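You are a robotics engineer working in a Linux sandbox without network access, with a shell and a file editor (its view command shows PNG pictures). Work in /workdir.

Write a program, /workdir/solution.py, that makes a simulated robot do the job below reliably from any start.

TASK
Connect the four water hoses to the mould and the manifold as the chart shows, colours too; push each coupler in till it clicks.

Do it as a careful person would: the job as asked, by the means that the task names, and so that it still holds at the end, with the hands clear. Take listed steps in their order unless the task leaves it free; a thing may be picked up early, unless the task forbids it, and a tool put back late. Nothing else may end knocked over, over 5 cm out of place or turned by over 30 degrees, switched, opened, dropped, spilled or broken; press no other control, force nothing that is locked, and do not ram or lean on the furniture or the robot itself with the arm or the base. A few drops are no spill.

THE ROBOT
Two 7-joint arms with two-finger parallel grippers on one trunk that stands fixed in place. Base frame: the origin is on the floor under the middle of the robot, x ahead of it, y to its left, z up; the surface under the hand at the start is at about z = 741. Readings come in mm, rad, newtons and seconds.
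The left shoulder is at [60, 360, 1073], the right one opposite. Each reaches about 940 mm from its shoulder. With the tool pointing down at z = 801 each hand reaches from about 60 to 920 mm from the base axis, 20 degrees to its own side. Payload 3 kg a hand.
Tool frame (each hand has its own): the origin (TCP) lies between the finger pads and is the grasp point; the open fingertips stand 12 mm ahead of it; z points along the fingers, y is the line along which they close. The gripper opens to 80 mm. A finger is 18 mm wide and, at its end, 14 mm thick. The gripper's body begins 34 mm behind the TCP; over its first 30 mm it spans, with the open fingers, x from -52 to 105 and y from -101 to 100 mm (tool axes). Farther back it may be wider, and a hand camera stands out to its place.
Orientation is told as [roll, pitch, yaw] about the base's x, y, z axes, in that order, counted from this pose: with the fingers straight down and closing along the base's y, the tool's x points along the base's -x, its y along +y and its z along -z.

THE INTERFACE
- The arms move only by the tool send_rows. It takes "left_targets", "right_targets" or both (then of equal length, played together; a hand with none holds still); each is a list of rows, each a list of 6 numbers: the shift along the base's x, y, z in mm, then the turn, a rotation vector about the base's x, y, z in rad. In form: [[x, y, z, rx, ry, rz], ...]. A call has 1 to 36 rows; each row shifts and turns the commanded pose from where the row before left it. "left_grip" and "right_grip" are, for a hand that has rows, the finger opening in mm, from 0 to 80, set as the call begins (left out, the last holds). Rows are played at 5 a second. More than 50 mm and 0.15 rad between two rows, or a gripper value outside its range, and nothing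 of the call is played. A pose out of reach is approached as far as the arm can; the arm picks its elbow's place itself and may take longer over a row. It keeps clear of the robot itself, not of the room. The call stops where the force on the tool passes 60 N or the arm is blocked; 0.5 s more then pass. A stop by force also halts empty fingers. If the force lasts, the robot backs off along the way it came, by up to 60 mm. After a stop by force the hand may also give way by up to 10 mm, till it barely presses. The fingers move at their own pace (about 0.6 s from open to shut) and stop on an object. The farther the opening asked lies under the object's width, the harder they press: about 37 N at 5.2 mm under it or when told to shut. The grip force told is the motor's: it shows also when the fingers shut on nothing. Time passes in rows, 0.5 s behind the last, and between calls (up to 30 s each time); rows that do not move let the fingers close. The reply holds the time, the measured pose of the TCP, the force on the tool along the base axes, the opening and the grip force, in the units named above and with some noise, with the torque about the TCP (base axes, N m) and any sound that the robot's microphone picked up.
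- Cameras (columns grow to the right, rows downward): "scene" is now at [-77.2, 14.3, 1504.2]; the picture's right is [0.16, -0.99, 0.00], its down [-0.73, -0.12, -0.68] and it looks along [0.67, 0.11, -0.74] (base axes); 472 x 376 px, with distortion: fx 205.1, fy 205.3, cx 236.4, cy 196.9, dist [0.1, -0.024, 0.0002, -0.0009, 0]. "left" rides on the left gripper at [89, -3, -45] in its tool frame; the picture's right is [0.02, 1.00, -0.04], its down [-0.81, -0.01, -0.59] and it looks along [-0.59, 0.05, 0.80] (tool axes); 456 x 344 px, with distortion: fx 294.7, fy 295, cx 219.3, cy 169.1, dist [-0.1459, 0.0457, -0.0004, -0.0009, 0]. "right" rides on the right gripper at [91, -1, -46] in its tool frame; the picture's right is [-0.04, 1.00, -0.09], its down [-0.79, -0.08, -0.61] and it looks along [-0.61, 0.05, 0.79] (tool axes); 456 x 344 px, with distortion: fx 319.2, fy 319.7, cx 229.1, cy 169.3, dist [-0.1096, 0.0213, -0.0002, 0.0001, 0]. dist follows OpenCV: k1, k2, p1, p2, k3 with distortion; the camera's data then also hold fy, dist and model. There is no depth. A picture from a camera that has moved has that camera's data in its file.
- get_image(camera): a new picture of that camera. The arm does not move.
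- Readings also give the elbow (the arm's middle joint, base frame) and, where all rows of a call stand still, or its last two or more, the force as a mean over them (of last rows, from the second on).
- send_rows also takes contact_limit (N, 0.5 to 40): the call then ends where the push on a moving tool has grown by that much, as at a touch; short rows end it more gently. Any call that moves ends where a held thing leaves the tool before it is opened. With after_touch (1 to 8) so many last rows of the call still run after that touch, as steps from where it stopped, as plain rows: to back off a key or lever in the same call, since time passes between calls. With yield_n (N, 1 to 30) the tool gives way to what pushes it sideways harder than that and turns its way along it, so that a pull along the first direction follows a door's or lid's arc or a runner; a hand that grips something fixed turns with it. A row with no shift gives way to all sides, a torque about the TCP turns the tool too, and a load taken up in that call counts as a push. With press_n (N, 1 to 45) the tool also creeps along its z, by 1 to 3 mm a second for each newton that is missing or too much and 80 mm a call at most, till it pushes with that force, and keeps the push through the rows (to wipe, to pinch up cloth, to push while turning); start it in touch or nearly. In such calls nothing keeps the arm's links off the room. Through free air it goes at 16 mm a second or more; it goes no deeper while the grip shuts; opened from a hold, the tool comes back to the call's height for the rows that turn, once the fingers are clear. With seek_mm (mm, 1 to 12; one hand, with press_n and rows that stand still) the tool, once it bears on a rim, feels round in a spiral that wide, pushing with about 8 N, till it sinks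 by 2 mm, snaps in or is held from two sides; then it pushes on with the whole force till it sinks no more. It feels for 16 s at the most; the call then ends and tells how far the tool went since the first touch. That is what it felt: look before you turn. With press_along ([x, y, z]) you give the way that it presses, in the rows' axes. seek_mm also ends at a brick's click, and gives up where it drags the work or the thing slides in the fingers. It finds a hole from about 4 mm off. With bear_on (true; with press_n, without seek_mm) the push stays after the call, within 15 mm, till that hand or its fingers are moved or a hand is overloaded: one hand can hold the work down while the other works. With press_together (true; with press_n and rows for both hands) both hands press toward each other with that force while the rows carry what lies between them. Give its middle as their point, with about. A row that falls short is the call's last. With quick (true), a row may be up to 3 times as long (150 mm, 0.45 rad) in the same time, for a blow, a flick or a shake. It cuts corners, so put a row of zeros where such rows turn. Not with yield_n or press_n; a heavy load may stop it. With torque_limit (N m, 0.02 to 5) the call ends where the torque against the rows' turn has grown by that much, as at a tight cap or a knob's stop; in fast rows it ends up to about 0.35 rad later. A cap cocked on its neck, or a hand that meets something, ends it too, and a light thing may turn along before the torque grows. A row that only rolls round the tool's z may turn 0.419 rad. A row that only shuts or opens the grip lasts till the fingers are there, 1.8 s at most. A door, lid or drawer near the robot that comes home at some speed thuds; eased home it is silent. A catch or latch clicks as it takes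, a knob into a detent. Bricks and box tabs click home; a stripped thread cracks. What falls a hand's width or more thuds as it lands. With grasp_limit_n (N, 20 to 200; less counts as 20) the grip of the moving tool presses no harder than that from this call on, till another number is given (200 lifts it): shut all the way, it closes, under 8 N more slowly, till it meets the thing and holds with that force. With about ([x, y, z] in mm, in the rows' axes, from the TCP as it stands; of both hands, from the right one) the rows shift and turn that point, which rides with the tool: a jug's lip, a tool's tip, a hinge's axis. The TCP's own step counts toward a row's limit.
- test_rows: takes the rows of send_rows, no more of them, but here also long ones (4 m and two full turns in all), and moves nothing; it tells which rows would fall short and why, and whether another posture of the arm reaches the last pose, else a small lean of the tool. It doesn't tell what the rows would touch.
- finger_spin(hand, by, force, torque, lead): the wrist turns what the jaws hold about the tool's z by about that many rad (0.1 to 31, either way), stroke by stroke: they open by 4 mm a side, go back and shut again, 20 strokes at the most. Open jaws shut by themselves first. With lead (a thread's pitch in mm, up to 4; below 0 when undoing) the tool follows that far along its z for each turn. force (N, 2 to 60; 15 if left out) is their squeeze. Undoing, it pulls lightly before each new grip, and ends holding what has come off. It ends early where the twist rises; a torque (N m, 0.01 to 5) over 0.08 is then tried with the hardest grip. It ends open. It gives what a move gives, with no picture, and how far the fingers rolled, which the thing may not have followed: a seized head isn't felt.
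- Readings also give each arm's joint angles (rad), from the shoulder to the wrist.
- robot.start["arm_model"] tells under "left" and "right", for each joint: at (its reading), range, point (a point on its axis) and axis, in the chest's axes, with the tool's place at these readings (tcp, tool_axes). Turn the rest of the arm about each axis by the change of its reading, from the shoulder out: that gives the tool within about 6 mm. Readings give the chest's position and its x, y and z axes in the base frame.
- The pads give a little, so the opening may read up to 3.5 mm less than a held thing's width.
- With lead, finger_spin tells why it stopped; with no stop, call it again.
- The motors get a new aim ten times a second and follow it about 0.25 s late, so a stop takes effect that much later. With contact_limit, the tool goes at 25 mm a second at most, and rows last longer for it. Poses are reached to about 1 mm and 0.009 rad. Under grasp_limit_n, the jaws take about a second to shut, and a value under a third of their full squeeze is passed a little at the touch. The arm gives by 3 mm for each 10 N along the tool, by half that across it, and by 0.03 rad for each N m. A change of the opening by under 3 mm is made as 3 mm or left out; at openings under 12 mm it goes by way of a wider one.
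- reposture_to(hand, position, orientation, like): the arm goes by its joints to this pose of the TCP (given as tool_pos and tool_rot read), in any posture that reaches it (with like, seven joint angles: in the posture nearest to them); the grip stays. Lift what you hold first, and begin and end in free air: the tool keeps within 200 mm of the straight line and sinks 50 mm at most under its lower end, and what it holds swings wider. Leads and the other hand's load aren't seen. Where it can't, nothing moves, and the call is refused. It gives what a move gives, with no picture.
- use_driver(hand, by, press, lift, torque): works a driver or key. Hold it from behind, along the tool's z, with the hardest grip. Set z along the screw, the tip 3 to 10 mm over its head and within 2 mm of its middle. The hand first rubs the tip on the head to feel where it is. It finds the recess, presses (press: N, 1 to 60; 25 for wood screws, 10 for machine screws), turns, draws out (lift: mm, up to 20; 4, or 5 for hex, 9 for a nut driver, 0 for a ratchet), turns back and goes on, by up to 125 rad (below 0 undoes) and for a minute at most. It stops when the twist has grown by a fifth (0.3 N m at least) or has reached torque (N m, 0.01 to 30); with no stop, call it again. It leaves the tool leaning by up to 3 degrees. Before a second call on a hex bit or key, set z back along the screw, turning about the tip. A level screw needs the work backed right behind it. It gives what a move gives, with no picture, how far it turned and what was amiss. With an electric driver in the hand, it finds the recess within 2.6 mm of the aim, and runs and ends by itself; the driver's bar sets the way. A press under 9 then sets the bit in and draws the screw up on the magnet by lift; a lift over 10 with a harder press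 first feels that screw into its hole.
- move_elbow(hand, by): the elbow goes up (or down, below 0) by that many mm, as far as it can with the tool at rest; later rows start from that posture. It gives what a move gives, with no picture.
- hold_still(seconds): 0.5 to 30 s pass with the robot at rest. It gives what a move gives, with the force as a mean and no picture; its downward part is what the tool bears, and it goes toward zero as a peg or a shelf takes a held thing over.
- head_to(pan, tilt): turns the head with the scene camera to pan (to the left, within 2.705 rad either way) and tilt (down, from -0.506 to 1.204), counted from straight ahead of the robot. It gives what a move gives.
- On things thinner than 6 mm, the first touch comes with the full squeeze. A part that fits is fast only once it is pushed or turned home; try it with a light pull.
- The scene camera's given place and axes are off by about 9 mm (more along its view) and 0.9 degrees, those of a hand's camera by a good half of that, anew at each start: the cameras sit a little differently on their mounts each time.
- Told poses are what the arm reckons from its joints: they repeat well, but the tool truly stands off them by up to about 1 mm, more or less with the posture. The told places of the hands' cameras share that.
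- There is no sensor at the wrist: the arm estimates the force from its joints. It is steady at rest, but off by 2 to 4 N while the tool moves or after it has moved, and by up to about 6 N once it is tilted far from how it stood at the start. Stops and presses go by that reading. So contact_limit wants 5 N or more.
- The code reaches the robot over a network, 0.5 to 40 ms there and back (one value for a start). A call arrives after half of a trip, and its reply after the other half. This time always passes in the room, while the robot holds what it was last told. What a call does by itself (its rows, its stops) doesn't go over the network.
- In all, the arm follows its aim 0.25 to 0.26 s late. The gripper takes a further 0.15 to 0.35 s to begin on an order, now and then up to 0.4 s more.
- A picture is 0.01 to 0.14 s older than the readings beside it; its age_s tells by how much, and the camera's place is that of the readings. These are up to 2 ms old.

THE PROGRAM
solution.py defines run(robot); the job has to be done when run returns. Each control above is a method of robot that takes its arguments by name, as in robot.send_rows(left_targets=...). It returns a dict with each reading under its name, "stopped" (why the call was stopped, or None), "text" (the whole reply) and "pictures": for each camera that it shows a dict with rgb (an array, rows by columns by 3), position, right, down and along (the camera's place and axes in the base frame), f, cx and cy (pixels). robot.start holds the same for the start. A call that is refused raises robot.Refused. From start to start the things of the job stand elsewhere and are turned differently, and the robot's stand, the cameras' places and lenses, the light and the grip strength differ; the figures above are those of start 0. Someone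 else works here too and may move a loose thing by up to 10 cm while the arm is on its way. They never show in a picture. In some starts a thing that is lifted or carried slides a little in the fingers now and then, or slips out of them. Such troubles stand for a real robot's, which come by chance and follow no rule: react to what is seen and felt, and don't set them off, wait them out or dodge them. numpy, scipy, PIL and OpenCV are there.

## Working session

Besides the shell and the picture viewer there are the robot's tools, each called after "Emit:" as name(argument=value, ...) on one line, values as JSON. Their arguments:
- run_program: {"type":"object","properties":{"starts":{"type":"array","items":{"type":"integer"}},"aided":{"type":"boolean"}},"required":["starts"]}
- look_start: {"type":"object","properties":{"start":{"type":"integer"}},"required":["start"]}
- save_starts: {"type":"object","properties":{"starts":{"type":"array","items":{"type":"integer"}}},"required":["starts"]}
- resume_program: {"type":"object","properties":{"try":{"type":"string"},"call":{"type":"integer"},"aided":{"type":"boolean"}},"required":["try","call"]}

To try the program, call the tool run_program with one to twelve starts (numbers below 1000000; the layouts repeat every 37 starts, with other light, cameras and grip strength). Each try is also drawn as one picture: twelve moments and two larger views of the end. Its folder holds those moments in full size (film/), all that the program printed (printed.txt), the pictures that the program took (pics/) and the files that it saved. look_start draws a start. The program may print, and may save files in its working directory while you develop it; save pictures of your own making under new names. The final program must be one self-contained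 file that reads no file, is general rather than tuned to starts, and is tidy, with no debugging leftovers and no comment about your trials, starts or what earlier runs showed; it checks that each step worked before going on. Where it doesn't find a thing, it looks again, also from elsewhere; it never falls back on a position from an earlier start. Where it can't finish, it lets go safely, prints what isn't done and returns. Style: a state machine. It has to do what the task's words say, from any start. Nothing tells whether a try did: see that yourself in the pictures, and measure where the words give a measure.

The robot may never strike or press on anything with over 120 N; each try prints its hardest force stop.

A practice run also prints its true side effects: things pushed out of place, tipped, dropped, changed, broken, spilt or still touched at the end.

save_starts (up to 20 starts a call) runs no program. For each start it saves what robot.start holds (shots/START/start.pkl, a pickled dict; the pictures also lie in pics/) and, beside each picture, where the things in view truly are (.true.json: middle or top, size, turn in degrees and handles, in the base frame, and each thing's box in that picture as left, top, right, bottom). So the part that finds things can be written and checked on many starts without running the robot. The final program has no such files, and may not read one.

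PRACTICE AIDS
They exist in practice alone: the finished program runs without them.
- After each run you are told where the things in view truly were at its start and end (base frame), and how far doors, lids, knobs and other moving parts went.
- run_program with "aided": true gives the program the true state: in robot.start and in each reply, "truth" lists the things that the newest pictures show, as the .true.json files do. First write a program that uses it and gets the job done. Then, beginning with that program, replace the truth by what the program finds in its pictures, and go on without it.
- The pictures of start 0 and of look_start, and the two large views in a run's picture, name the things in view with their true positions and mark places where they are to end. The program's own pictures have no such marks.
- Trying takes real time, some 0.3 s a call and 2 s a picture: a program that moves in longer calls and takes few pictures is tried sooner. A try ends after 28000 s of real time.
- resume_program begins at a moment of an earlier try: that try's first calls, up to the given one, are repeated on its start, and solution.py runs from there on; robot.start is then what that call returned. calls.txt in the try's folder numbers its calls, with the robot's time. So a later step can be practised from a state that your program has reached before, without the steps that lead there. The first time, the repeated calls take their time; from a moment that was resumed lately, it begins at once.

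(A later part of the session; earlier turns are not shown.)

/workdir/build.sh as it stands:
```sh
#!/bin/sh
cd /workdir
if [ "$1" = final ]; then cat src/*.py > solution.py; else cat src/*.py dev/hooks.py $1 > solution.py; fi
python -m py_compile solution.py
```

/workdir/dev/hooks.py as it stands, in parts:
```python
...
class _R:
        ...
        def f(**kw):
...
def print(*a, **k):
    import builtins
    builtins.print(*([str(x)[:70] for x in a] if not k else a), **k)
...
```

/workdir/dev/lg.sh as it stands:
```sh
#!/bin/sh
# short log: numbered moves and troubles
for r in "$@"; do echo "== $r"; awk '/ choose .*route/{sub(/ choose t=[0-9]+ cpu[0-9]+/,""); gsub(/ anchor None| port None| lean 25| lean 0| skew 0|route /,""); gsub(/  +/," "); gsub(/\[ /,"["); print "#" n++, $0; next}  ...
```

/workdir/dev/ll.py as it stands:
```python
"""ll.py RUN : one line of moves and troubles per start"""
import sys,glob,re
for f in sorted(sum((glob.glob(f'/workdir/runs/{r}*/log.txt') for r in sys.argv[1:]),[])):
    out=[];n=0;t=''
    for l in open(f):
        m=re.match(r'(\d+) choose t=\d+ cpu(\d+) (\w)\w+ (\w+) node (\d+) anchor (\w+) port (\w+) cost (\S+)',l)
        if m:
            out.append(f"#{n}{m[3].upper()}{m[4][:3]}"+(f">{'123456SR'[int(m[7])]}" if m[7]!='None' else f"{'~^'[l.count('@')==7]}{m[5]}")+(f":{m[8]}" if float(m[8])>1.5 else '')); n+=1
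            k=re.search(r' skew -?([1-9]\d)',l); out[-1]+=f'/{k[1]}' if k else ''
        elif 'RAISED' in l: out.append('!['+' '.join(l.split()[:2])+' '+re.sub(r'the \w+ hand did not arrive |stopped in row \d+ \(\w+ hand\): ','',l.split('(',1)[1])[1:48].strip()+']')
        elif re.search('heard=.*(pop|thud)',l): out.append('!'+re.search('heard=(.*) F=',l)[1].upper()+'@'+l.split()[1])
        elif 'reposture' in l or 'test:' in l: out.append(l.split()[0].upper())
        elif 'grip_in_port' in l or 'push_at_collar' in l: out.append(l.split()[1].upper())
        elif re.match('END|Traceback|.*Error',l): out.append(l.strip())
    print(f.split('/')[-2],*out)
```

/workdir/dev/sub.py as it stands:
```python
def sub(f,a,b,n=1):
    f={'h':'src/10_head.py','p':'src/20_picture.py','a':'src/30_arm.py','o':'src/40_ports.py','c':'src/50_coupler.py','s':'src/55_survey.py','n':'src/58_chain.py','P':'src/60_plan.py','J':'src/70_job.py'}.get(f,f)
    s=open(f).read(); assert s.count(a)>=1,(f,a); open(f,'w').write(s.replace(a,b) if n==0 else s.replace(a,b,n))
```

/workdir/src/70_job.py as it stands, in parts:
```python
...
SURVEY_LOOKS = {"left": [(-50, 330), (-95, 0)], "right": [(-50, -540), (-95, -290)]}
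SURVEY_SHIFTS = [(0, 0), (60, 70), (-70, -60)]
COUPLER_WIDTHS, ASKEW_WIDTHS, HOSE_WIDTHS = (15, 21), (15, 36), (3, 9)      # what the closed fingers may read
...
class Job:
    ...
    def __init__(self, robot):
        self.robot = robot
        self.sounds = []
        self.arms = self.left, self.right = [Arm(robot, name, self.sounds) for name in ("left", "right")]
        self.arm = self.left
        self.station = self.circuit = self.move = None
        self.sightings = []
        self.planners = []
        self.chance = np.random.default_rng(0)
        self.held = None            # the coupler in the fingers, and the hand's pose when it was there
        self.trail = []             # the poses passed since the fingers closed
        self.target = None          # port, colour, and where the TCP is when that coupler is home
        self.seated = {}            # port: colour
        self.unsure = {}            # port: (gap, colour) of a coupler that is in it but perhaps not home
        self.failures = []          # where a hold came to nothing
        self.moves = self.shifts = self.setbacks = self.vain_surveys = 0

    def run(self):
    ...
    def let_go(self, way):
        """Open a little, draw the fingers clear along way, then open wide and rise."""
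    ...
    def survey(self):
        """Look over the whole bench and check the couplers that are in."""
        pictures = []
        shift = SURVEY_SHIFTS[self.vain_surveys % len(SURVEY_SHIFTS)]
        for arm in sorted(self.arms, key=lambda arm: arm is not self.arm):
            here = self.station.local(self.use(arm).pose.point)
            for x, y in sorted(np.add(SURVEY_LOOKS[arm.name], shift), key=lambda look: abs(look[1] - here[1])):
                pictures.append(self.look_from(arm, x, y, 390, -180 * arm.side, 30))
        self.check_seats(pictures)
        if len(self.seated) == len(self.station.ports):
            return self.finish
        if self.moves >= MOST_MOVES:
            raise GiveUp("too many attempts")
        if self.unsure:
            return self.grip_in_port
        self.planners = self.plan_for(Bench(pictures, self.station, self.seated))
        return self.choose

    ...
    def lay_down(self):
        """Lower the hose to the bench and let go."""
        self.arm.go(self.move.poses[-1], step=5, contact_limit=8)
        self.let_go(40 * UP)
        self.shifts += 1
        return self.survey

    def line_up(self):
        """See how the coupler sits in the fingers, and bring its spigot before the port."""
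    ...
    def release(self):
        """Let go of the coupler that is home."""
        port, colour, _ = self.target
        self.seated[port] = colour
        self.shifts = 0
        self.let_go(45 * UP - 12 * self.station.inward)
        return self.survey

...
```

Emit:
run_program(starts=[42,81,45,47,50,54,93,168,171,111,132,163])

```text
start 42: the program ran to its end; ended at 970 s after 517 calls; force stops 0; side effects: none; picture: runs/023_start42/film.png
truly, at the start (base frame, mm): blue water hose middle [610.0, 8.0, 746.0]; blue hose coupler middle [592.0, 230.0, 750.0], turned 12.0 degrees; blue hose coupler middle [589.0, -215.0, 750.0], turned 167.0 degrees; red water hose middle [443.0, 55.0, 746.0]; red hose coupler middle [470.0, 272.0, 750.0], turned -15.0 degrees; red hose coupler middle [505.0, -151.0, 750.0], turned -147.0 degrees; black water hose middle [594.0, 382.0, 747.0]; black hose coupler middle [708.0, 364.0, 750.0], turned -118.0 degrees; black hose coupler middle [685.0, 318.0, 750.0], turned -103.0 degrees; black water hose middle [652.0, -468.0, 747.0]; black hose coupler middle [663.0, -346.0, 750.0], turned -22.0 degrees; black hose coupler middle [708.0, -380.0, 750.0], turned -6.0 degrees
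truly, at the end (base frame, mm): blue water hose middle [583.0, -40.0, 773.0]; blue hose coupler middle [686.0, -159.0, 793.0], turned -92.0 degrees; red water hose middle [574.0, -120.0, 777.0]; red hose coupler middle [684.0, -225.0, 793.0], turned -92.0 degrees; black water hose middle [586.0, 173.0, 781.0]; black hose coupler middle [697.0, 217.0, 793.0], turned -92.0 degrees; black hose coupler middle [695.0, 122.0, 793.0], turned -92.0 degrees; black water hose middle [587.0, 101.0, 778.0]; black hose coupler middle [696.0, 170.0, 793.0], turned -92.0 degrees; black hose coupler middle [692.0, 26.0, 793.0], turned -92.0 degrees
All four hoses are connected.

start 81: the program ran to its end; ended at 997 s after 548 calls; force stops 0; side effects: none; picture: runs/023_start81/film.png
truly, at the start (base frame, mm): blue water hose middle [752.0, 156.0, 751.0]; blue hose coupler middle [686.0, 345.0, 753.0], turned 53.0 degrees; blue hose coupler middle [673.0, -36.0, 753.0], turned 132.0 degrees; red water hose middle [497.0, 108.0, 748.0]; red hose coupler middle [537.0, 320.0, 753.0], turned -19.0 degrees; red hose coupler middle [552.0, -99.0, 753.0], turned -151.0 degrees; black water hose middle [700.0, 345.0, 749.0]; black hose coupler middle [800.0, 411.0, 753.0], turned -79.0 degrees; black hose coupler middle [818.0, 323.0, 753.0], turned -78.0 degrees; black water hose middle [731.0, -273.0, 749.0]; black hose coupler middle [859.0, -289.0, 753.0], turned -116.0 degrees; black hose coupler middle [798.0, -359.0, 753.0], turned -112.0 degrees
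truly, at the end (base frame, mm): blue water hose middle [662.0, -18.0, 775.0]; blue hose coupler middle [766.0, -138.0, 796.0], turned -91.0 degrees; red water hose middle [654.0, -99.0, 778.0]; red hose coupler middle [764.0, -204.0, 796.0], turned -91.0 degrees; black water hose middle [664.0, 193.0, 784.0]; black hose coupler middle [775.0, 239.0, 796.0], turned -91.0 degrees; black hose coupler middle [773.0, 143.0, 796.0], turned -91.0 degrees; black water hose middle [666.0, 121.0, 781.0]; black hose coupler middle [774.0, 191.0, 796.0], turned -91.0 degrees
All four hoses are connected.

start 45: the program ran to its end; ended at 1241 s after 676 calls; force stops 0; side effects: none; picture: runs/023_start45/film.png
truly, at the start (base frame, mm): blue water hose middle [525.0, 13.0, 744.0]; blue hose coupler middle [566.0, 209.0, 747.0], turned -41.0 degrees; blue hose coupler middle [617.0, -178.0, 747.0], turned -143.0 degrees; red water hose middle [456.0, 44.0, 744.0]; red hose coupler middle [519.0, 239.0, 747.0], turned -33.0 degrees; red hose coupler middle [544.0, -133.0, 747.0], turned -128.0 degrees; black water hose middle [625.0, 453.0, 744.0]; black hose coupler middle [710.0, 374.0, 747.0], turned -150.0 degrees; black hose coupler middle [660.0, 346.0, 747.0], turned -144.0 degrees; black water hose middle [500.0, -377.0, 744.0]; black hose coupler middle [581.0, -288.0, 747.0], turned -71.0 degrees; black hose coupler middle [629.0, -399.0, 747.0], turned -78.0 degrees
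truly, at the end (base frame, mm): blue water hose middle [612.0, -32.0, 771.0]; blue hose coupler middle [715.0, 88.0, 790.0], turned -88.0 degrees; blue hose coupler middle [723.0, -145.0, 790.0], turned -88.0 degrees; red water hose middle [609.0, -112.0, 773.0]; red hose coupler middle [718.0, -8.0, 790.0], turned -88.0 degrees; red hose coupler middle [725.0, -211.0, 790.0], turned -88.0 degrees; black water hose middle [603.0, 180.0, 777.0]; black hose coupler middle [711.0, 232.0, 790.0], turned -88.0 degrees; black hose coupler middle [714.0, 136.0, 790.0], turned -88.0 degrees; black water hose middle [608.0, 108.0, 775.0]; black hose coupler middle [712.0, 184.0, 790.0], turned -88.0 degrees
Setback: the hose is not where it was
Setback: the hose is not where it was
Setback: the hose is not where it was
Setback: the hose is not where it was
Setback: the hose is not where it was
All four hoses are connected.

start 47: the program ran to its end; ended at 1032 s after 533 calls; force stops 0; side effects: none; picture: runs/023_start47/film.png
truly, at the start (base frame, mm): blue water hose middle [617.0, -62.0, 751.0]; blue hose coupler middle [657.0, 158.0, 755.0], turned -16.0 degrees; blue hose coupler middle [594.0, -284.0, 755.0], turned 169.0 degrees; red water hose middle [504.0, -4.0, 751.0]; red hose coupler middle [489.0, 216.0, 755.0], turned 17.0 degrees; red hose coupler middle [449.0, -217.0, 755.0], turned 153.0 degrees; black water hose middle [720.0, 411.0, 751.0]; black hose coupler middle [809.0, 343.0, 755.0], turned -154.0 degrees; black hose coupler middle [747.0, 291.0, 755.0], turned -149.0 degrees; black water hose middle [754.0, -404.0, 751.0]; black hose coupler middle [836.0, -483.0, 755.0], turned -158.0 degrees; black hose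 coupler middle [780.0, -518.0, 755.0], turned -146.0 degrees
truly, at the end (base frame, mm): blue water hose middle [598.0, -117.0, 778.0]; blue hose coupler middle [706.0, -1.0, 798.0], turned -91.0 degrees; blue hose coupler middle [703.0, -234.0, 798.0], turned -91.0 degrees; red water hose middle [591.0, -197.0, 781.0]; red hose coupler middle [705.0, -97.0, 798.0], turned -91.0 degrees; red hose coupler middle [703.0, -300.0, 798.0], turned -91.0 degrees; black water hose middle [598.0, 96.0, 787.0]; black hose coupler middle [708.0, 143.0, 798.0], turned -91.0 degrees; black hose coupler middle [707.0, 47.0, 798.0], turned -91.0 degrees; black water hose middle [600.0, 24.0, 784.0]; black hose coupler middle [708.0, 95.0, 798.0], turned -91.0 degrees; black hose coupler middle [706.0, -49.0, 798.0], turned -91.0 degrees
All four hoses are connected.

start 50: the program ran to its end; ended at 969 s after 514 calls; force stops 0; side effects: none; picture: runs/023_start50/film.png
truly, at the start (base frame, mm): blue water hose middle [661.0, -107.0, 742.0]; blue hose coupler middle [733.0, 105.0, 746.0], turned -12.0 degrees; blue hose coupler middle [571.0, -311.0, 746.0], turned 147.0 degrees; red water hose middle [496.0, -48.0, 742.0]; red hose coupler middle [556.0, 162.0, 746.0], turned -25.0 degrees; red hose coupler middle [530.0, -260.0, 746.0], turned -155.0 degrees; black water hose middle [749.0, 312.0, 742.0]; black hose coupler middle [874.0, 290.0, 746.0], turned -115.0 degrees; black hose coupler middle [826.0, 246.0, 746.0], turned -102.0 degrees; black water hose middle [615.0, -488.0, 742.0]; black hose coupler middle [627.0, -366.0, 746.0], turned -45.0 degrees; black hose coupler middle [723.0, -431.0, 746.0], turned -54.0 degrees
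truly, at the end (base frame, mm): blue water hose middle [607.0, -133.0, 769.0]; blue hose coupler middle [727.0, -30.0, 789.0], turned -97.0 degrees; blue hose coupler middle [700.0, -262.0, 789.0], turned -97.0 degrees; red water hose middle [592.0, -214.0, 772.0]; red hose coupler middle [716.0, -126.0, 789.0], turned -97.0 degrees; red hose coupler middle [692.0, -327.0, 789.0], turned -97.0 degrees; black water hose middle [629.0, 76.0, 777.0]; black hose coupler middle [743.0, 113.0, 789.0], turned -97.0 degrees; black hose coupler middle [732.0, 17.0, 789.0], turned -97.0 degrees; black water hose middle [625.0, -10.0, 774.0]; black hose coupler middle [738.0, 65.0, 789.0], turned -97.0 degrees; black hose coupler middle [721.0, -78.0, 789.0], turned -97.0 degrees
All four hoses are connected.

start 54: the program ran to its end; ended at 974 s after 506 calls; force stops 0; side effects: none; picture: runs/023_start54/film.png
truly, at the start (base frame, mm): blue water hose middle [626.0, -22.0, 748.0]; blue hose coupler middle [686.0, 186.0, 751.0], turned -26.0 degrees; blue hose coupler middle [672.0, -228.0, 751.0], turned -150.0 degrees; red water hose middle [532.0, -7.0, 748.0]; red hose coupler middle [512.0, 216.0, 751.0], turned 8.0 degrees; red hose coupler middle [560.0, -230.0, 751.0], turned -172.0 degrees; black water hose middle [712.0, 286.0, 748.0]; black hose coupler middle [802.0, 355.0, 751.0], turned -75.0 degrees; black hose coupler middle [826.0, 301.0, 751.0], turned -60.0 degrees; black water hose middle [765.0, -422.0, 748.0]; black hose coupler middle [852.0, -337.0, 751.0], turned -67.0 degrees; black hose coupler middle [889.0, -438.0, 751.0], turned -78.0 degrees
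truly, at the end (base frame, mm): blue water hose middle [652.0, -99.0, 774.0]; blue hose coupler middle [750.0, 25.0, 795.0], turned -86.0 degrees; red water hose middle [653.0, -180.0, 777.0]; red hose coupler middle [758.0, -70.0, 795.0], turned -86.0 degrees; red hose coupler middle [773.0, -273.0, 795.0], turned -86.0 degrees; black water hose middle [634.0, 112.0, 783.0]; black hose coupler middle [740.0, 169.0, 795.0], turned -86.0 degrees; black hose coupler middle [747.0, 73.0, 795.0], turned -86.0 degrees; black water hose middle [642.0, 41.0, 780.0]; black hose coupler middle [743.0, 121.0, 795.0], turned -86.0 degrees; black hose coupler middle [754.0, -22.0, 795.0], turned -86.0 degrees
All four hoses are connected.

start 93: the program ran to its end; ended at 1014 s after 557 calls; force stops 0; side effects: none; picture: runs/023_start93/film.png
truly, at the start (base frame, mm): blue water hose middle [407.0, 161.0, 736.0]; blue hose coupler middle [491.0, 366.0, 740.0], turned -28.0 degrees; blue hose coupler middle [380.0, -58.0, 740.0], turned -179.0 degrees; red water hose middle [491.0, 59.0, 736.0]; red hose coupler middle [498.0, 282.0, 740.0], turned -4.0 degrees; red hose coupler middle [527.0, -160.0, 740.0], turned -165.0 degrees; black water hose middle [635.0, 364.0, 736.0]; black hose coupler middle [709.0, 449.0, 740.0], turned -62.0 degrees; black hose coupler middle [735.0, 412.0, 740.0], turned -40.0 degrees; black water hose middle [411.0, -342.0, 736.0]; black hose coupler middle [424.0, -227.0, 740.0], turned -26.0 degrees; black hose coupler middle [495.0, -258.0, 740.0], turned -27.0 degrees; water chart middle [900.0, 191.0, 856.0], turned -78.0 degrees
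truly, at the end (base frame, mm): blue water hose middle [478.0, 0.0, 766.0]; blue hose coupler middle [588.0, 114.0, 783.0], turned -91.0 degrees; blue hose coupler middle [583.0, -119.0, 783.0], turned -91.0 degrees; red water hose middle [473.0, -81.0, 761.0]; red hose coupler middle [586.0, 18.0, 783.0], turned -91.0 degrees; red hose coupler middle [582.0, -185.0, 783.0], turned -91.0 degrees; black water hose middle [481.0, 212.0, 772.0]; black hose coupler middle [591.0, 258.0, 783.0], turned -91.0 degrees; black hose coupler middle [589.0, 162.0, 783.0], turned -91.0 degrees; black water hose middle [482.0, 140.0, 770.0]; black hose coupler middle [590.0, 210.0, 783.0], turned -91.0 degrees; black hose coupler middle [587.0, 66.0, 783.0], turned -91.0 degrees
All four hoses are connected.

start 168: the program ran to its end; ended at 903 s after 499 calls; force stops 0; side effects: none; picture: runs/023_start168/film.png
truly, at the start (base frame, mm): blue water hose middle [518.0, -12.0, 746.0]; blue hose coupler middle [444.0, 197.0, 749.0], turned 12.0 degrees; blue hose coupler middle [628.0, -206.0, 749.0], turned -153.0 degrees; red water hose middle [537.0, 40.0, 750.0]; red hose coupler middle [622.0, 243.0, 750.0], turned -12.0 degrees; red hose coupler middle [509.0, -171.0, 749.0], turned -167.0 degrees; black water hose middle [584.0, 116.0, 749.0]; black hose coupler middle [681.0, 171.0, 749.0], turned -83.0 degrees; black hose coupler middle [704.0, 103.0, 749.0], turned -76.0 degrees; black water hose middle [648.0, -411.0, 746.0]; black hose coupler middle [754.0, -353.0, 749.0], turned -84.0 degrees; black hose coupler middle [762.0, -464.0, 749.0], turned -95.0 degrees
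truly, at the end (base frame, mm): blue water hose middle [615.0, -129.0, 773.0]; blue hose coupler middle [717.0, -9.0, 793.0], turned -88.0 degrees; blue hose coupler middle [726.0, -242.0, 793.0], turned -88.0 degrees; red water hose middle [612.0, -211.0, 776.0]; red hose coupler middle [721.0, -105.0, 793.0], turned -88.0 degrees; red hose coupler middle [729.0, -308.0, 793.0], turned -88.0 degrees; black water hose middle [604.0, 82.0, 781.0]; black hose coupler middle [712.0, 135.0, 793.0], turned -88.0 degrees; black hose coupler middle [716.0, 39.0, 793.0], turned -88.0 degrees; black water hose middle [610.0, 10.0, 779.0]; black hose coupler middle [714.0, 87.0, 793.0], turned -88.0 degrees; black hose coupler middle [719.0, -57.0, 793.0], turned -88.0 degrees
All four hoses are connected.

start 171: the program ran to its end; ended at 1274 s after 653 calls; force stops 0; side effects: none; picture: runs/023_start171/film.png
truly, at the start (base frame, mm): blue water hose middle [709.0, 129.0, 739.0]; blue hose coupler middle [706.0, 348.0, 742.0], turned 6.0 degrees; blue hose coupler middle [612.0, -51.0, 742.0], turned 121.0 degrees; red water hose middle [619.0, 116.0, 745.0]; red hose coupler middle [513.0, 304.0, 743.0], turned 51.0 degrees; red hose coupler middle [638.0, -101.0, 744.0], turned 169.0 degrees; black water hose middle [528.0, 297.0, 739.0]; black hose coupler middle [621.0, 345.0, 742.0], turned -90.0 degrees; black hose coupler middle [643.0, 312.0, 742.0], turned -60.0 degrees; black water hose middle [537.0, -246.0, 739.0]; black hose coupler middle [656.0, -185.0, 742.0], turned -85.0 degrees; black hose coupler middle [632.0, -334.0, 742.0], turned -107.0 degrees
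truly, at the end (base frame, mm): blue water hose middle [609.0, 55.0, 765.0]; blue hose coupler middle [710.0, 178.0, 786.0], turned -87.0 degrees; blue hose coupler middle [722.0, -54.0, 786.0], turned -87.0 degrees; red water hose middle [611.0, -31.0, 761.0]; red hose coupler middle [715.0, 83.0, 786.0], turned -87.0 degrees; red hose coupler middle [725.0, -120.0, 786.0], turned -87.0 degrees; black water hose middle [596.0, 268.0, 774.0]; black hose coupler middle [703.0, 322.0, 786.0], turned -87.0 degrees; black hose coupler middle [708.0, 226.0, 786.0], turned -87.0 degrees; black water hose middle [603.0, 196.0, 772.0]; black hose coupler middle [706.0, 274.0, 786.0], turned -87.0 degrees; black hose coupler middle [713.0, 130.0, 786.0], turned -87.0 degrees
Setback: the right hand did not arrive (stopped in row 10 (right hand)
All four hoses are connected.

start 111: the program ran to its end; ended at 1107 s after 593 calls; force stops 0; side effects: none; picture: runs/023_start111/film.png
truly, at the start (base frame, mm): blue water hose middle [627.0, 68.0, 746.0]; blue hose coupler middle [595.0, 289.0, 749.0], turned 7.0 degrees; blue hose coupler middle [683.0, -149.0, 749.0], turned -164.0 degrees; red water hose middle [622.0, -70.0, 752.0]; red hose coupler middle [650.0, 150.0, 749.0], turned 6.0 degrees; red hose coupler middle [569.0, -288.0, 750.0], turned 169.0 degrees; black water hose middle [605.0, 401.0, 746.0]; black hose coupler middle [704.0, 462.0, 749.0], turned -82.0 degrees; black hose coupler middle [718.0, 401.0, 749.0], turned -65.0 degrees; black water hose middle [531.0, -273.0, 746.0]; black hose coupler middle [649.0, -255.0, 749.0], turned -103.0 degrees; black hose coupler middle [628.0, -343.0, 749.0], turned -103.0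 degrees
truly, at the end (base frame, mm): blue water hose middle [579.0, 7.0, 776.0]; blue hose coupler middle [687.0, 123.0, 793.0], turned -90.0 degrees; blue hose coupler middle [686.0, -110.0, 793.0], turned -90.0 degrees; red water hose middle [575.0, -74.0, 772.0]; red hose coupler middle [686.0, -176.0, 793.0], turned -90.0 degrees; black water hose middle [577.0, 219.0, 781.0]; black hose coupler middle [687.0, 267.0, 793.0], turned -90.0 degrees; black hose coupler middle [687.0, 171.0, 793.0], turned -90.0 degrees; black water hose middle [580.0, 147.0, 779.0]; black hose coupler middle [687.0, 219.0, 793.0], turned -90.0 degrees; black hose coupler middle [687.0, 75.0, 793.0], turned -90.0 degrees
All four hoses are connected.

start 132: the program ran to its end; ended at 1437 s after 767 calls; force stops 0; side effects: none; picture: runs/023_start132/film.png
truly, at the start (base frame, mm): blue water hose middle [488.0, -87.0, 741.0]; blue hose coupler middle [555.0, 116.0, 744.0], turned -33.0 degrees; blue hose coupler middle [528.0, -297.0, 744.0], turned -156.0 degrees; red water hose middle [467.0, 54.0, 747.0]; red hose coupler middle [513.0, 262.0, 745.0], turned -27.0 degrees; red hose coupler middle [526.0, -152.0, 744.0], turned -153.0 degrees; black water hose middle [503.0, 239.0, 741.0]; black hose coupler middle [608.0, 294.0, 744.0], turned -87.0 degrees; black hose coupler middle [617.0, 205.0, 744.0], turned -84.0 degrees; black water hose middle [549.0, -414.0, 741.0]; black hose coupler middle [666.0, -384.0, 744.0], turned -101.0 degrees; black hose coupler middle [646.0, -496.0, 744.0], turned -110.0 degrees
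truly, at the end (base frame, mm): blue water hose middle [461.0, -127.0, 767.0]; blue hose coupler middle [577.0, -19.0, 788.0], turned -94.0 degrees; blue hose coupler middle [559.0, -252.0, 788.0], turned -95.0 degrees; red water hose middle [449.0, -207.0, 771.0]; red hose coupler middle [570.0, -115.0, 788.0], turned -95.0 degrees; red hose coupler middle [554.0, -317.0, 788.0], turned -94.0 degrees; black water hose middle [475.0, 85.0, 774.0]; black hose coupler middle [588.0, 124.0, 788.0], turned -94.0 degrees; black hose coupler middle [581.0, 29.0, 788.0], turned -94.0 degrees; black water hose middle [473.0, 12.0, 772.0]; black hose coupler middle [585.0, 76.0, 788.0], turned -94.0 degrees; black hose coupler middle [573.0, -67.0, 788.0], turned -95.0 degrees
Setback: the right hand did not arrive (fell short)
All four hoses are connected.

start 163: the program ran to its end; ended at 1374 s after 716 calls; force stops 0; side effects: none; picture: runs/023_start163/film.png
truly, at the start (base frame, mm): blue water hose middle [467.0, 31.0, 752.0]; blue hose coupler middle [522.0, 232.0, 751.0], turned -33.0 degrees; blue hose coupler middle [538.0, -167.0, 750.0], turned -145.0 degrees; red water hose middle [474.0, -102.0, 747.0]; red hose coupler middle [515.0, 118.0, 750.0], turned -9.0 degrees; red hose coupler middle [460.0, -324.0, 750.0], turned 178.0 degrees; black water hose middle [507.0, 239.0, 747.0]; black hose coupler middle [609.0, 302.0, 750.0], turned -81.0 degrees; black hose coupler middle [624.0, 214.0, 750.0], turned -79.0 degrees; black water hose middle [438.0, -422.0, 747.0]; black hose coupler middle [561.0, -415.0, 750.0], turned -107.0 degrees; black hose coupler middle [525.0, -503.0, 750.0], turned -109.0 degrees
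truly, at the end (base frame, mm): blue water hose middle [470.0, -135.0, 773.0]; blue hose coupler middle [584.0, -28.0, 794.0], turned -94.0 degrees; blue hose coupler middle [569.0, -260.0, 794.0], turned -94.0 degrees; red water hose middle [459.0, -217.0, 776.0]; red hose coupler middle [578.0, -123.0, 794.0], turned -94.0 degrees; red hose coupler middle [565.0, -326.0, 794.0], turned -94.0 degrees; black water hose middle [479.0, 3.0, 779.0]; black hose coupler middle [590.0, 68.0, 794.0], turned -94.0 degrees; black hose coupler middle [581.0, -75.0, 794.0], turned -94.0 degrees; black water hose middle [481.0, 75.0, 782.0]; black hose coupler middle [593.0, 116.0, 794.0], turned -94.0 degrees; black hose coupler middle [587.0, 20.0, 794.0], turned -94.0 degrees
All four hoses are connected.
```

```bash
cd /workdir && python dev/ll.py 023
```

```text
023_start111 #0Rblu~6:2.7/50 #1Rred>R #2Lred>6 #3Lblu~14 #4Rblu>S #5Lblu>4 #6Rbla^7 #7Lbla>5 #8Lbla>2 #9Lbla^7 #10Lbla>3 #11Lbla>1 END moves 12 setbacks 0 seated 8
023_start132 #0Lred~12:1.9/25 #1Rblu~3:2.7/25 #2Rblu>4 #3Rblu>S #4Lbla^6 #5Rred>6 #6Lred~0 #7Lred~2 #8Rred>R ![424 line_up (fell short)') [ -42.8 -322.2   63.2]] #9Lred~2:1.8 #10Rred>R #11Rbla^7 #12Lbla>5 #13Lbla>2 #14Lbla>3 #15Lbla>1 END moves 16 setbacks 1 seated 8
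023_start163 #0Rblu>4 #1Rblu>S #2Lred~14:1.7/50 #3Rred>6 #4Lred~0:2.4/25 #5Lbla^7:7.7 #6Lbla>5:6.5 #7Lbla>2:6.4 #8Rbla^7:7.2 #9Lbla>3:6.5 #10Lbla>1:6.4 #11Lred~6:6.4 #12Rred>R END moves 13 setbacks 0 seated 8
023_start168 #0Lbla^7:1.7 #1Rred>R #2Lred>6 #3Lblu>4 #4Rblu>S #5Rbla^7 #6Lbla>5 #7Lbla>2 #8Lbla>3 #9Lbla>1 END moves 10 setbacks 0 seated 8
023_start171 #0Rblu>S:3.3 #1Lblu>4 #2Rred~0:1.7 #3Rred>R #4Rred~0:1.6/50 ![252 carry (the held thing left the tool; the commanded po] #5Rred~8:1.9 #6Lred~0:2.6/50 #7Lred>6 #8Lbla^7:2.5 #9Lbla^7:1.7 #10Lbla>5 #11Lbla>2 #12Lbla>3 #13Lbla>1 END moves 14 setbacks 1 seated 8
023_start42 #0Lblu~0/25 #1Rblu>S #2Lblu>4 #3Lred>6 #4Rred>R #5Rbla^7 #6Lbla>5 #7Lbla>2 #8Lbla>3 #9Lbla>1 END moves 10 setbacks 0 seated 8
023_start45 #0Rblu>S PUSH_AT_COLLAR #1Lblu>4 PUSH_AT_COLLAR #2Rred>R PUSH_AT_COLLAR #3Lred>6 PUSH_AT_COLLAR #4Rbla^7 ![294 take_hose the hose is not where it was') [-299.4 -506.1] #5Rbla^8:1.7 ![318 take_hose the hose is not where it was') [-311.3 -476.8] #6Rbla^6:1.7 ![342 take_hose the hose is not where it was') [-284.5 -528.4] #7Rbla^7:2.3 ![366 take_hose the hose is not where it was') [-297.1 -505.7] #8Rbla^8:2.7 ![390 take_hose the hose is not where it was') [-311.6 -476.7] #9Rbla~11:2.5 #10Lbla>5 PUSH_AT_COLLAR #11Lbla>2 PUSH_AT_COLLAR #12Lbla>3 PUSH_AT_COLLAR #13Lbla>1 PUSH_AT_COLLAR END moves 14 setbacks 5 seated 8
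023_start47 #0Rblu>S #1Lblu>4 #2Rred>R #3Lred>6 #4Rbla^8:2.3/25 #5Lbla^7:1.6 #6Lbla>5 #7Lbla>2 #8Lbla^7 #9Lbla>3 #10Lbla>1 END moves 11 setbacks 0 seated 8
023_start50 TEST: TEST: #0Rblu>S #1Rblu>4 #2Rred>R #3Lred>6 #4Rbla^7 #5Lbla>5 #6Lbla>2 #7Lbla^7 #8Lbla>3 #9Lbla>1 END moves 10 setbacks 0 seated 8
023_start54 #0Rblu>S #1Lred>6:3.0 #2Rred>R #3Lblu>4 #4Rbla^7 #5Lbla>5 #6Lbla>2 #7Lbla^7 #8Lbla>3 #9Lbla>1 END moves 10 setbacks 0 seated 8
023_start81 #0Lblu~0 #1Rblu>S #2Lbla^7 #3Lblu>4 #4Lred>6 #5Rred>R #6Rbla^7 #7Lbla>5 #8Lbla>2 #9Lbla>3 #10Lbla>1 END moves 11 setbacks 0 seated 8
023_start93 #0Rred~0:2.0/50 #1Rred>R #2Lred>6 #3Rblu>S #4Lblu>4 TEST: TEST: TEST: #5Rbla^6:1.7 #6Rbla>5 #7Lbla>2 #8Lbla^6:1.7 #9Lbla>3 #10Lbla>1 END moves 11 setbacks 0 seated 8
```

```bash
cd /workdir; cp solution.py /tmp/sol_023.py; rm -rf /tmp/src_023; cp -r src /tmp/src_023; ls runs/023_start45/pics | wc -l; dev/lg.sh 023_start45 | cut -c1-170 | sed -n '/#4 /,/#10 /p'; ls runs/023_start45/pics | grep png | sed -n 55,70p | tr '\n' ' '; echo; dev/lg.sh 023_start132 | cut -c1-170 | sed -n '/#6 /,/#11 /p'; awk '$1>=405 && $1<=430' runs/023_start132/joints.txt | cut -c1-140; grep -B3 "^40[0-9] choose" runs/023_start132/log.txt | cut -c1-100
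```

```text
236
#4 291 right black node 7 cost 1.3 [-272 -495]@-66 [-190 -495]@-66 [-145 60]@-135 [-145 60]@-135 [-145 60]@-135 [-224 139]@-135 [-258 173]@-135
294 take_hose RAISED Setback('the hose is not where it was') [-299.4 -506.1  137.7]
#5 315 right black node 8 cost 1.7 [-282 -468]@-74 [-190 -468]@-74 [-145 40]@-168 [-145 40]@-168 [-145 40]@-168 [-207 126]@-168 [-234 163]@-168
318 take_hose RAISED Setback('the hose is not where it was') [-311.3 -476.8  138.9]
#6 339 right black node 6 cost 1.7 [-259 -513]@-59 [-190 -513]@-59 [-145 40]@-98 [-145 40]@-98 [-145 40]@-98 [-231 102]@-98 [-268 129]@-98
342 take_hose RAISED Setback('the hose is not where it was') [-284.5 -528.4  138.2]
#7 363 right black node 7 cost 2.3 [-271 -491]@-61 [-190 -491]@-61 [-145 40]@-135 [-145 40]@-135 [-145 40]@-135 [-223 118]@-135 [-257 152]@-135
366 take_hose RAISED Setback('the hose is not where it was') [-297.1 -505.7  138.2]
#8 387 right black node 8 cost 2.7 [-283 -468]@-73 [-190 -468]@-73 [-145 40]@-168 [-145 40]@-168 [-145 40]@-168 [-207 126]@-168 [-234 163]@-168
390 take_hose RAISED Setback('the hose is not where it was') [-311.6 -476.7  137.9]
#9 411 right black node 11 cost 2.5 [-237 -424]@-158 [-235 -424]@-158 [-193 -145]@-214 [-150 134]@-221
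#10 447 left black node 14 port 4 cost 0.6 [-202 -31]@-69 [-200 -35]@-69 [-190 128]@-35 [-130 -72]@-0
340_right.png 343_right.png 347_right.png 350_right.png 355_left.png 358_left.png 366_right.png 369_right.png 373_right.png 376_right.png 380_left.png 384_left.png 392_right.png 395_right.png 399_right.png 402_right.png 
#6 331 left red node 0 anchor 5 cost 1.0 lean -15 [-268 -419]@87 [-235 -423]@87 [-276 -397]@81 [-166 -371]@125
#7 367 left red node 2 anchor 5 cost 1.3 [-202 -326]@118 [-216 -326]@118 [-197 -340]@108 [-178 -355]@111
#8 403 right red node 0 anchor 5 port 7 cost 0.3 [-159 -413]@-63 [-157 -417]@-63 [-130 -324]@0 [-130 -324]@0
424 line_up RAISED Setback('the right hand did not arrive (fell short)') [ -42.8 -322.2   63.2]
#9 453 left red node 2 anchor 5 cost 1.8 [-221 -369]@95 [-221 -369]@95 [-192 -361]@106 [-163 -353]@118
#10 491 right red node 0 anchor 5 port 7 cost 0.3 [-135 -405]@-56 [-133 -408]@-56 [-130 -324]@0 [-130 -324]@0
    call 517 heard=None F=[-4.6, 0.2, -1.5] at [ -14.9 -323.4   63.6] w=18.0
517 push_home t=978 cpu0 
#11 537 right black node 7 cost 1.2 [-74 -413]@-96 [-130 -413]@-96 [-145 80]@-150 [-145 80]@-150 [-145 80]@-150 [-207 187]@-150 [-234 233]@-150
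405 repo r -2.175 0.89 2.093 2.22 -0.74 1.503 0.202 | 470.2 -540.1 1129.5 | 0.6 -0.7 -0.6 | 80.0
407 send r -1.979 1.082 2.009 2.857 -1.403 1.447 -0.981 | 399.7 -396.1 952.0 | 1.9 -1.8 1.4 | 29.0
408 send r -2.194 0.25 2.072 2.873 -1.36 0.607 -0.857 | 399.6 -395.6 861.4 | 0.5 -1.3 -1.3 | 29.0
409 send r -2.194 0.251 2.072 2.873 -1.36 0.607 -0.859 | 399.4 -396.0 861.4 | 0.6 -1.2 -0.9 | 29.0
411 send r -2.162 -0.319 2.075 2.78 -1.45 0.117 -0.562 | 399.1 -395.6 796.0 | 1.3 0.1 1.2 | 29.0
412 send r -2.162 -0.318 2.075 2.78 -1.449 0.117 -0.565 | 399.0 -395.6 796.2 | 1.6 0.0 1.0 | 29.0
414 send r -2.175 -0.454 2.107 2.726 -1.548 0.017 -0.403 | 400.0 -394.8 779.3 | 1.4 0.1 -0.6 | 29.0
415 send r -2.337 -0.548 2.295 2.611 -1.854 0.01 -0.047 | 400.4 -395.1 750.8 | 1.0 -0.4 -0.8 | 29.0
416 send r -2.34 -0.546 2.297 2.613 -1.859 0.014 -0.042 | 399.6 -395.1 750.6 | 1.4 -1.2 -1.1 | 29.0
417 send r -2.334 -0.545 2.29 2.616 -1.852 0.01 -0.049 | 399.4 -395.1 751.8 | 1.7 -0.4 -1.1 | 29.0
418 send r -2.339 -0.543 2.292 2.615 -1.854 0.009 -0.044 | 399.3 -395.2 751.8 | 0.8 -0.2 -1.6 | 29.0
419 send r -2.339 -0.546 2.293 2.613 -1.852 0.007 -0.044 | 400.1 -394.5 751.0 | 1.3 0.3 -1.2 | 29.0
420 send r -2.349 -0.541 2.302 2.611 -1.873 0.012 -0.035 | 400.1 -394.5 751.2 | 0.9 0.1 -0.4 | 18.6
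421 send r -2.101 -0.347 2.025 2.787 -1.388 0.091 -0.606 | 399.6 -395.6 796.5 | 0.3 -1.8 -3.2 | 18.6
422 send r -2.016 -0.033 1.892 2.838 -1.37 0.358 -0.761 | 400.5 -400.0 829.8 | 1.0 0.2 -2.5 | 18.6
423 send r -2.601 -0.183 2.693 2.552 -2.756 0.009 -0.185 | 436.2 -308.8 831.2 | 0.9 -1.3 -2.2 | 18.6
424 send r -2.611 -0.185 2.707 2.548 -2.77 0.0 -0.176 | 434.9 -308.6 830.8 | -0.7 -0.1 -1.6 | 18.6
425 send r -2.611 -0.185 2.707 2.55 -2.77 0.0 -0.176 | 435.0 -308.5 830.6 | -0.6 0.0 -1.7 | 18.6
427 send r -2.787 -0.393 2.875 2.3 -2.85 -0.035 -0.087 | 505.6 -312.6 804.5 | 0.6 -0.1 -1.6 | 18.6
428 send r -2.777 -0.447 2.857 2.231 -2.84 -0.066 -0.084 | 522.2 -314.0 798.6 | -0.9 0.8 -0.6 | 18.6
429 send r -2.761 -0.401 2.848 2.292 -2.843 -0.049 -0.089 | 505.7 -313.0 803.9 | 2.2 -0.7 -2.0 | 18.6
430 send r -2.646 -0.178 2.744 2.553 -2.796 0.014 -0.15 | 435.2 -308.9 831.1 | 3.6 -0.3 -2.0 | 18.6
370 take_hose t=745 cpu0 w 5.8
390 survey t=779 cpu2 3:-0.2/0.93 6:-1.4/0.95 5:0.2/0.99
    ease 0.15 0.16 0.06 0.03
403 choose t=790 cpu0 right red node 0 anchor 5 port 7 cost 0.3 lean 25 skew 0 route [-159 -413]@-63
```

```bash
cd /workdir && python dev/mv.py 023_start45 4 9 023_start163 3 4 11 023_start171 3 4 5 023_start132 8 2>&1 | tail -3
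```

```text
(no output)
```

View /workdir/v/m.png

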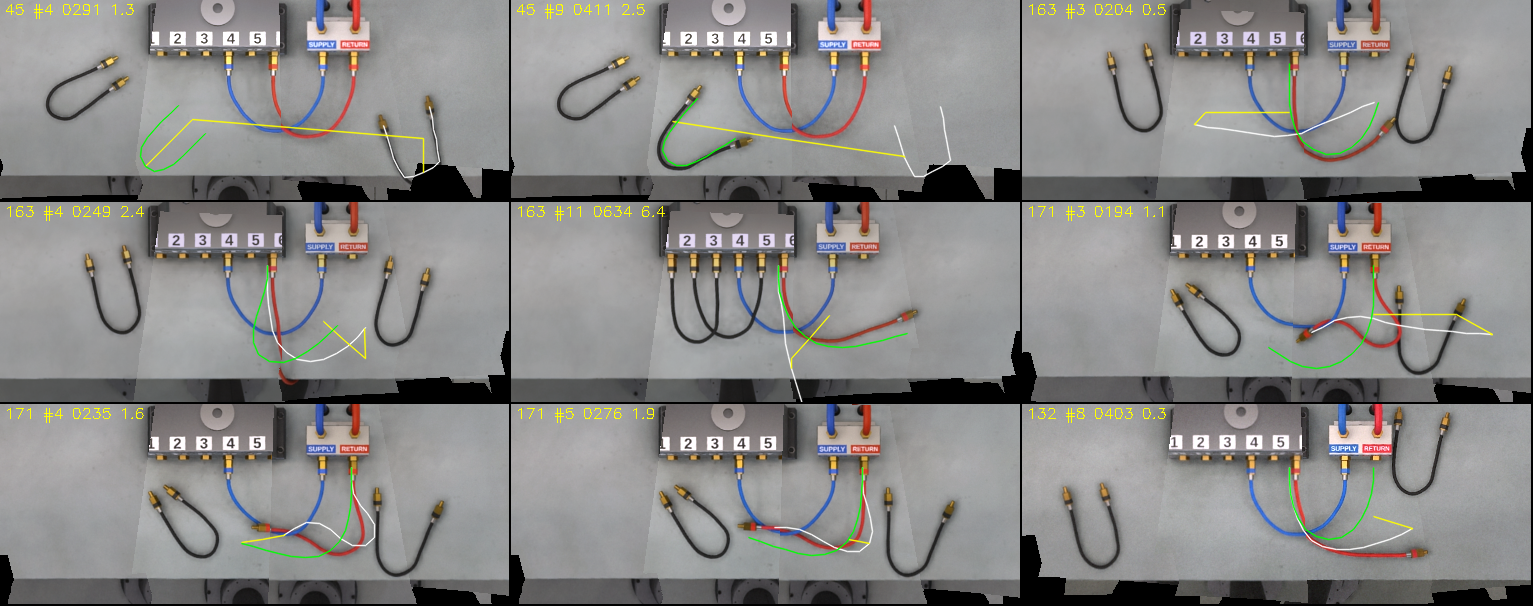

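```bash
cd /workdir && ls runs/023_start45/pics | grep png | awk -F_ '$1>=275 && $1<=330' | tr '\n' ' '; python - <<'E'
import cv2,glob,numpy as np
fs=[f for f in sorted(glob.glob('/workdir/runs/023_start45/pics/*_right.png')) if 283<=int(f.split('/')[-1][:3])<=330]
print(fs)
ims=[cv2.putText(cv2.imread(f),f.split('/')[-1],(5,15),0,.5,(0,255,255)) for f in fs][:8]
while len(ims)<8: ims.append(ims[0]*0)
cv2.imwrite('/workdir/v/m.png',cv2.resize(np.vstack([np.hstack(ims[:4]),np.hstack(ims[4:])]),None,fx=.85,fy=.85))
E
```

```text
276_left.png 284_left.png 287_left.png 297_left.png 321_left.png 325_left.png 329_right.png ['/workdir/runs/023_start45/pics/329_right.png']
```

View /workdir/v/m.png

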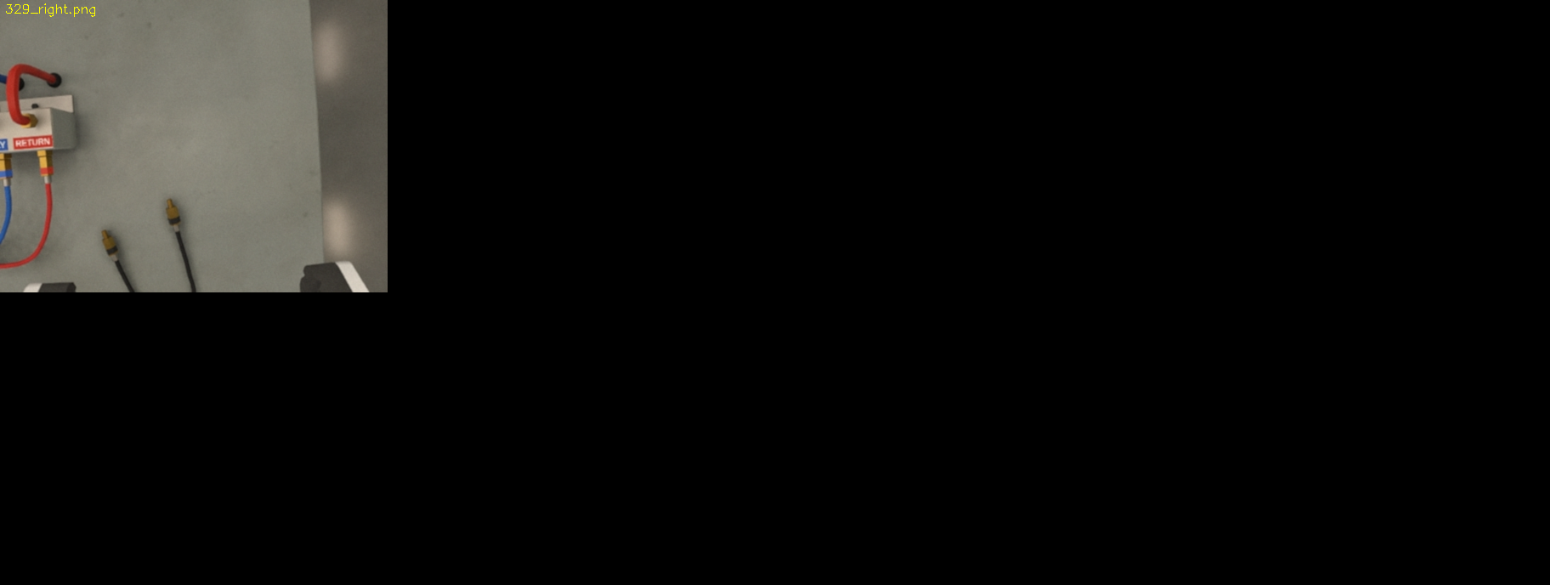

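```bash
cd /workdir && python - <<'E'
import cv2,glob,numpy as np
fs=[f for f in sorted(glob.glob('/workdir/runs/023_start45/pics/*_right.png')) if 330<=int(f.split('/')[-1][:3])<=345]
ims=[cv2.putText(cv2.imread(f),f.split('/')[-1],(5,15),0,.5,(0,255,255)) for f in fs][:3]
cv2.imwrite('/workdir/v/m.png',np.hstack(ims))
E
```

```text
(no output)
```

View /workdir/v/m.png

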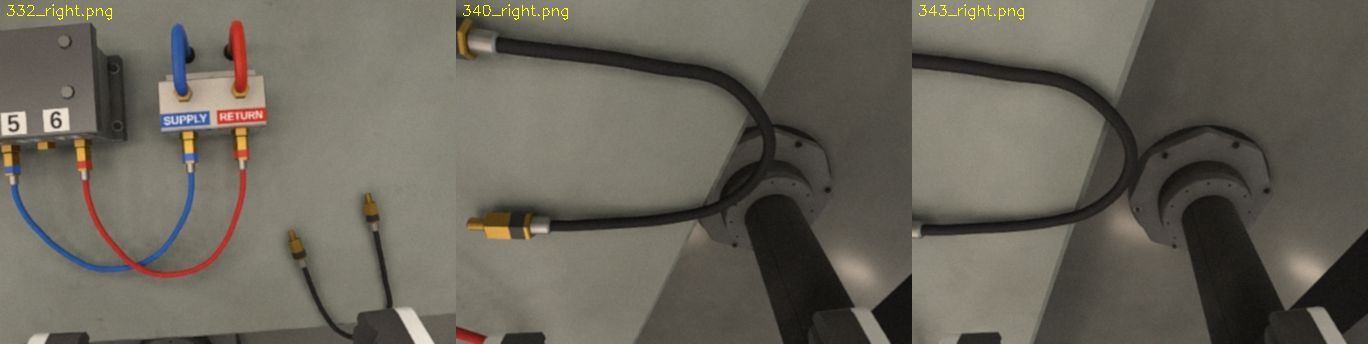

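```bash
cd /workdir && cat > /tmp/e.py <<'E'
import sys; sys.path.insert(0,'dev')
from sub import sub
sub('J','SURVEY_SHIFTS = [(0, 0), (60, 70), (-70, -60)]','SURVEY_SHIFTS = [(0, 0), (-70, -60), (60, 70)]')
sub('J','''        self.moves = self.shifts = self.setbacks = self.vain_surveys = 0
''','''        self.moves = self.setbacks = 0
        self.shifts = 0             # hoses laid down since a coupler went home
        self.surveys = 0            # since a move worked
        self.vain_surveys = 0       # since a move was chosen
''')
sub('J','''        """Look over the whole bench and check the couplers that are in."""
        pictures = []
        shift = SURVEY_SHIFTS[self.vain_surveys % len(SURVEY_SHIFTS)]
''','''        """Look over the whole bench, from elsewhere if the last look led to nothing, and check the seated couplers."""
        pictures = []
        shift = SURVEY_SHIFTS[self.surveys % len(SURVEY_SHIFTS)]
        self.surveys += 1
''')
sub('J','''        self.shifts += 1
        return self.survey
''','''        self.shifts += 1
        self.surveys = 0
        return self.survey
''')
sub('J','''        self.shifts = 0
        self.let_go(45''','''        self.shifts = self.surveys = 0
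        self.let_go(45''')
E
python /tmp/e.py; ./build.sh; awk 'length>120{print FILENAME": "FNR": "$0}' src/*.py
```

```text
(no output)
```

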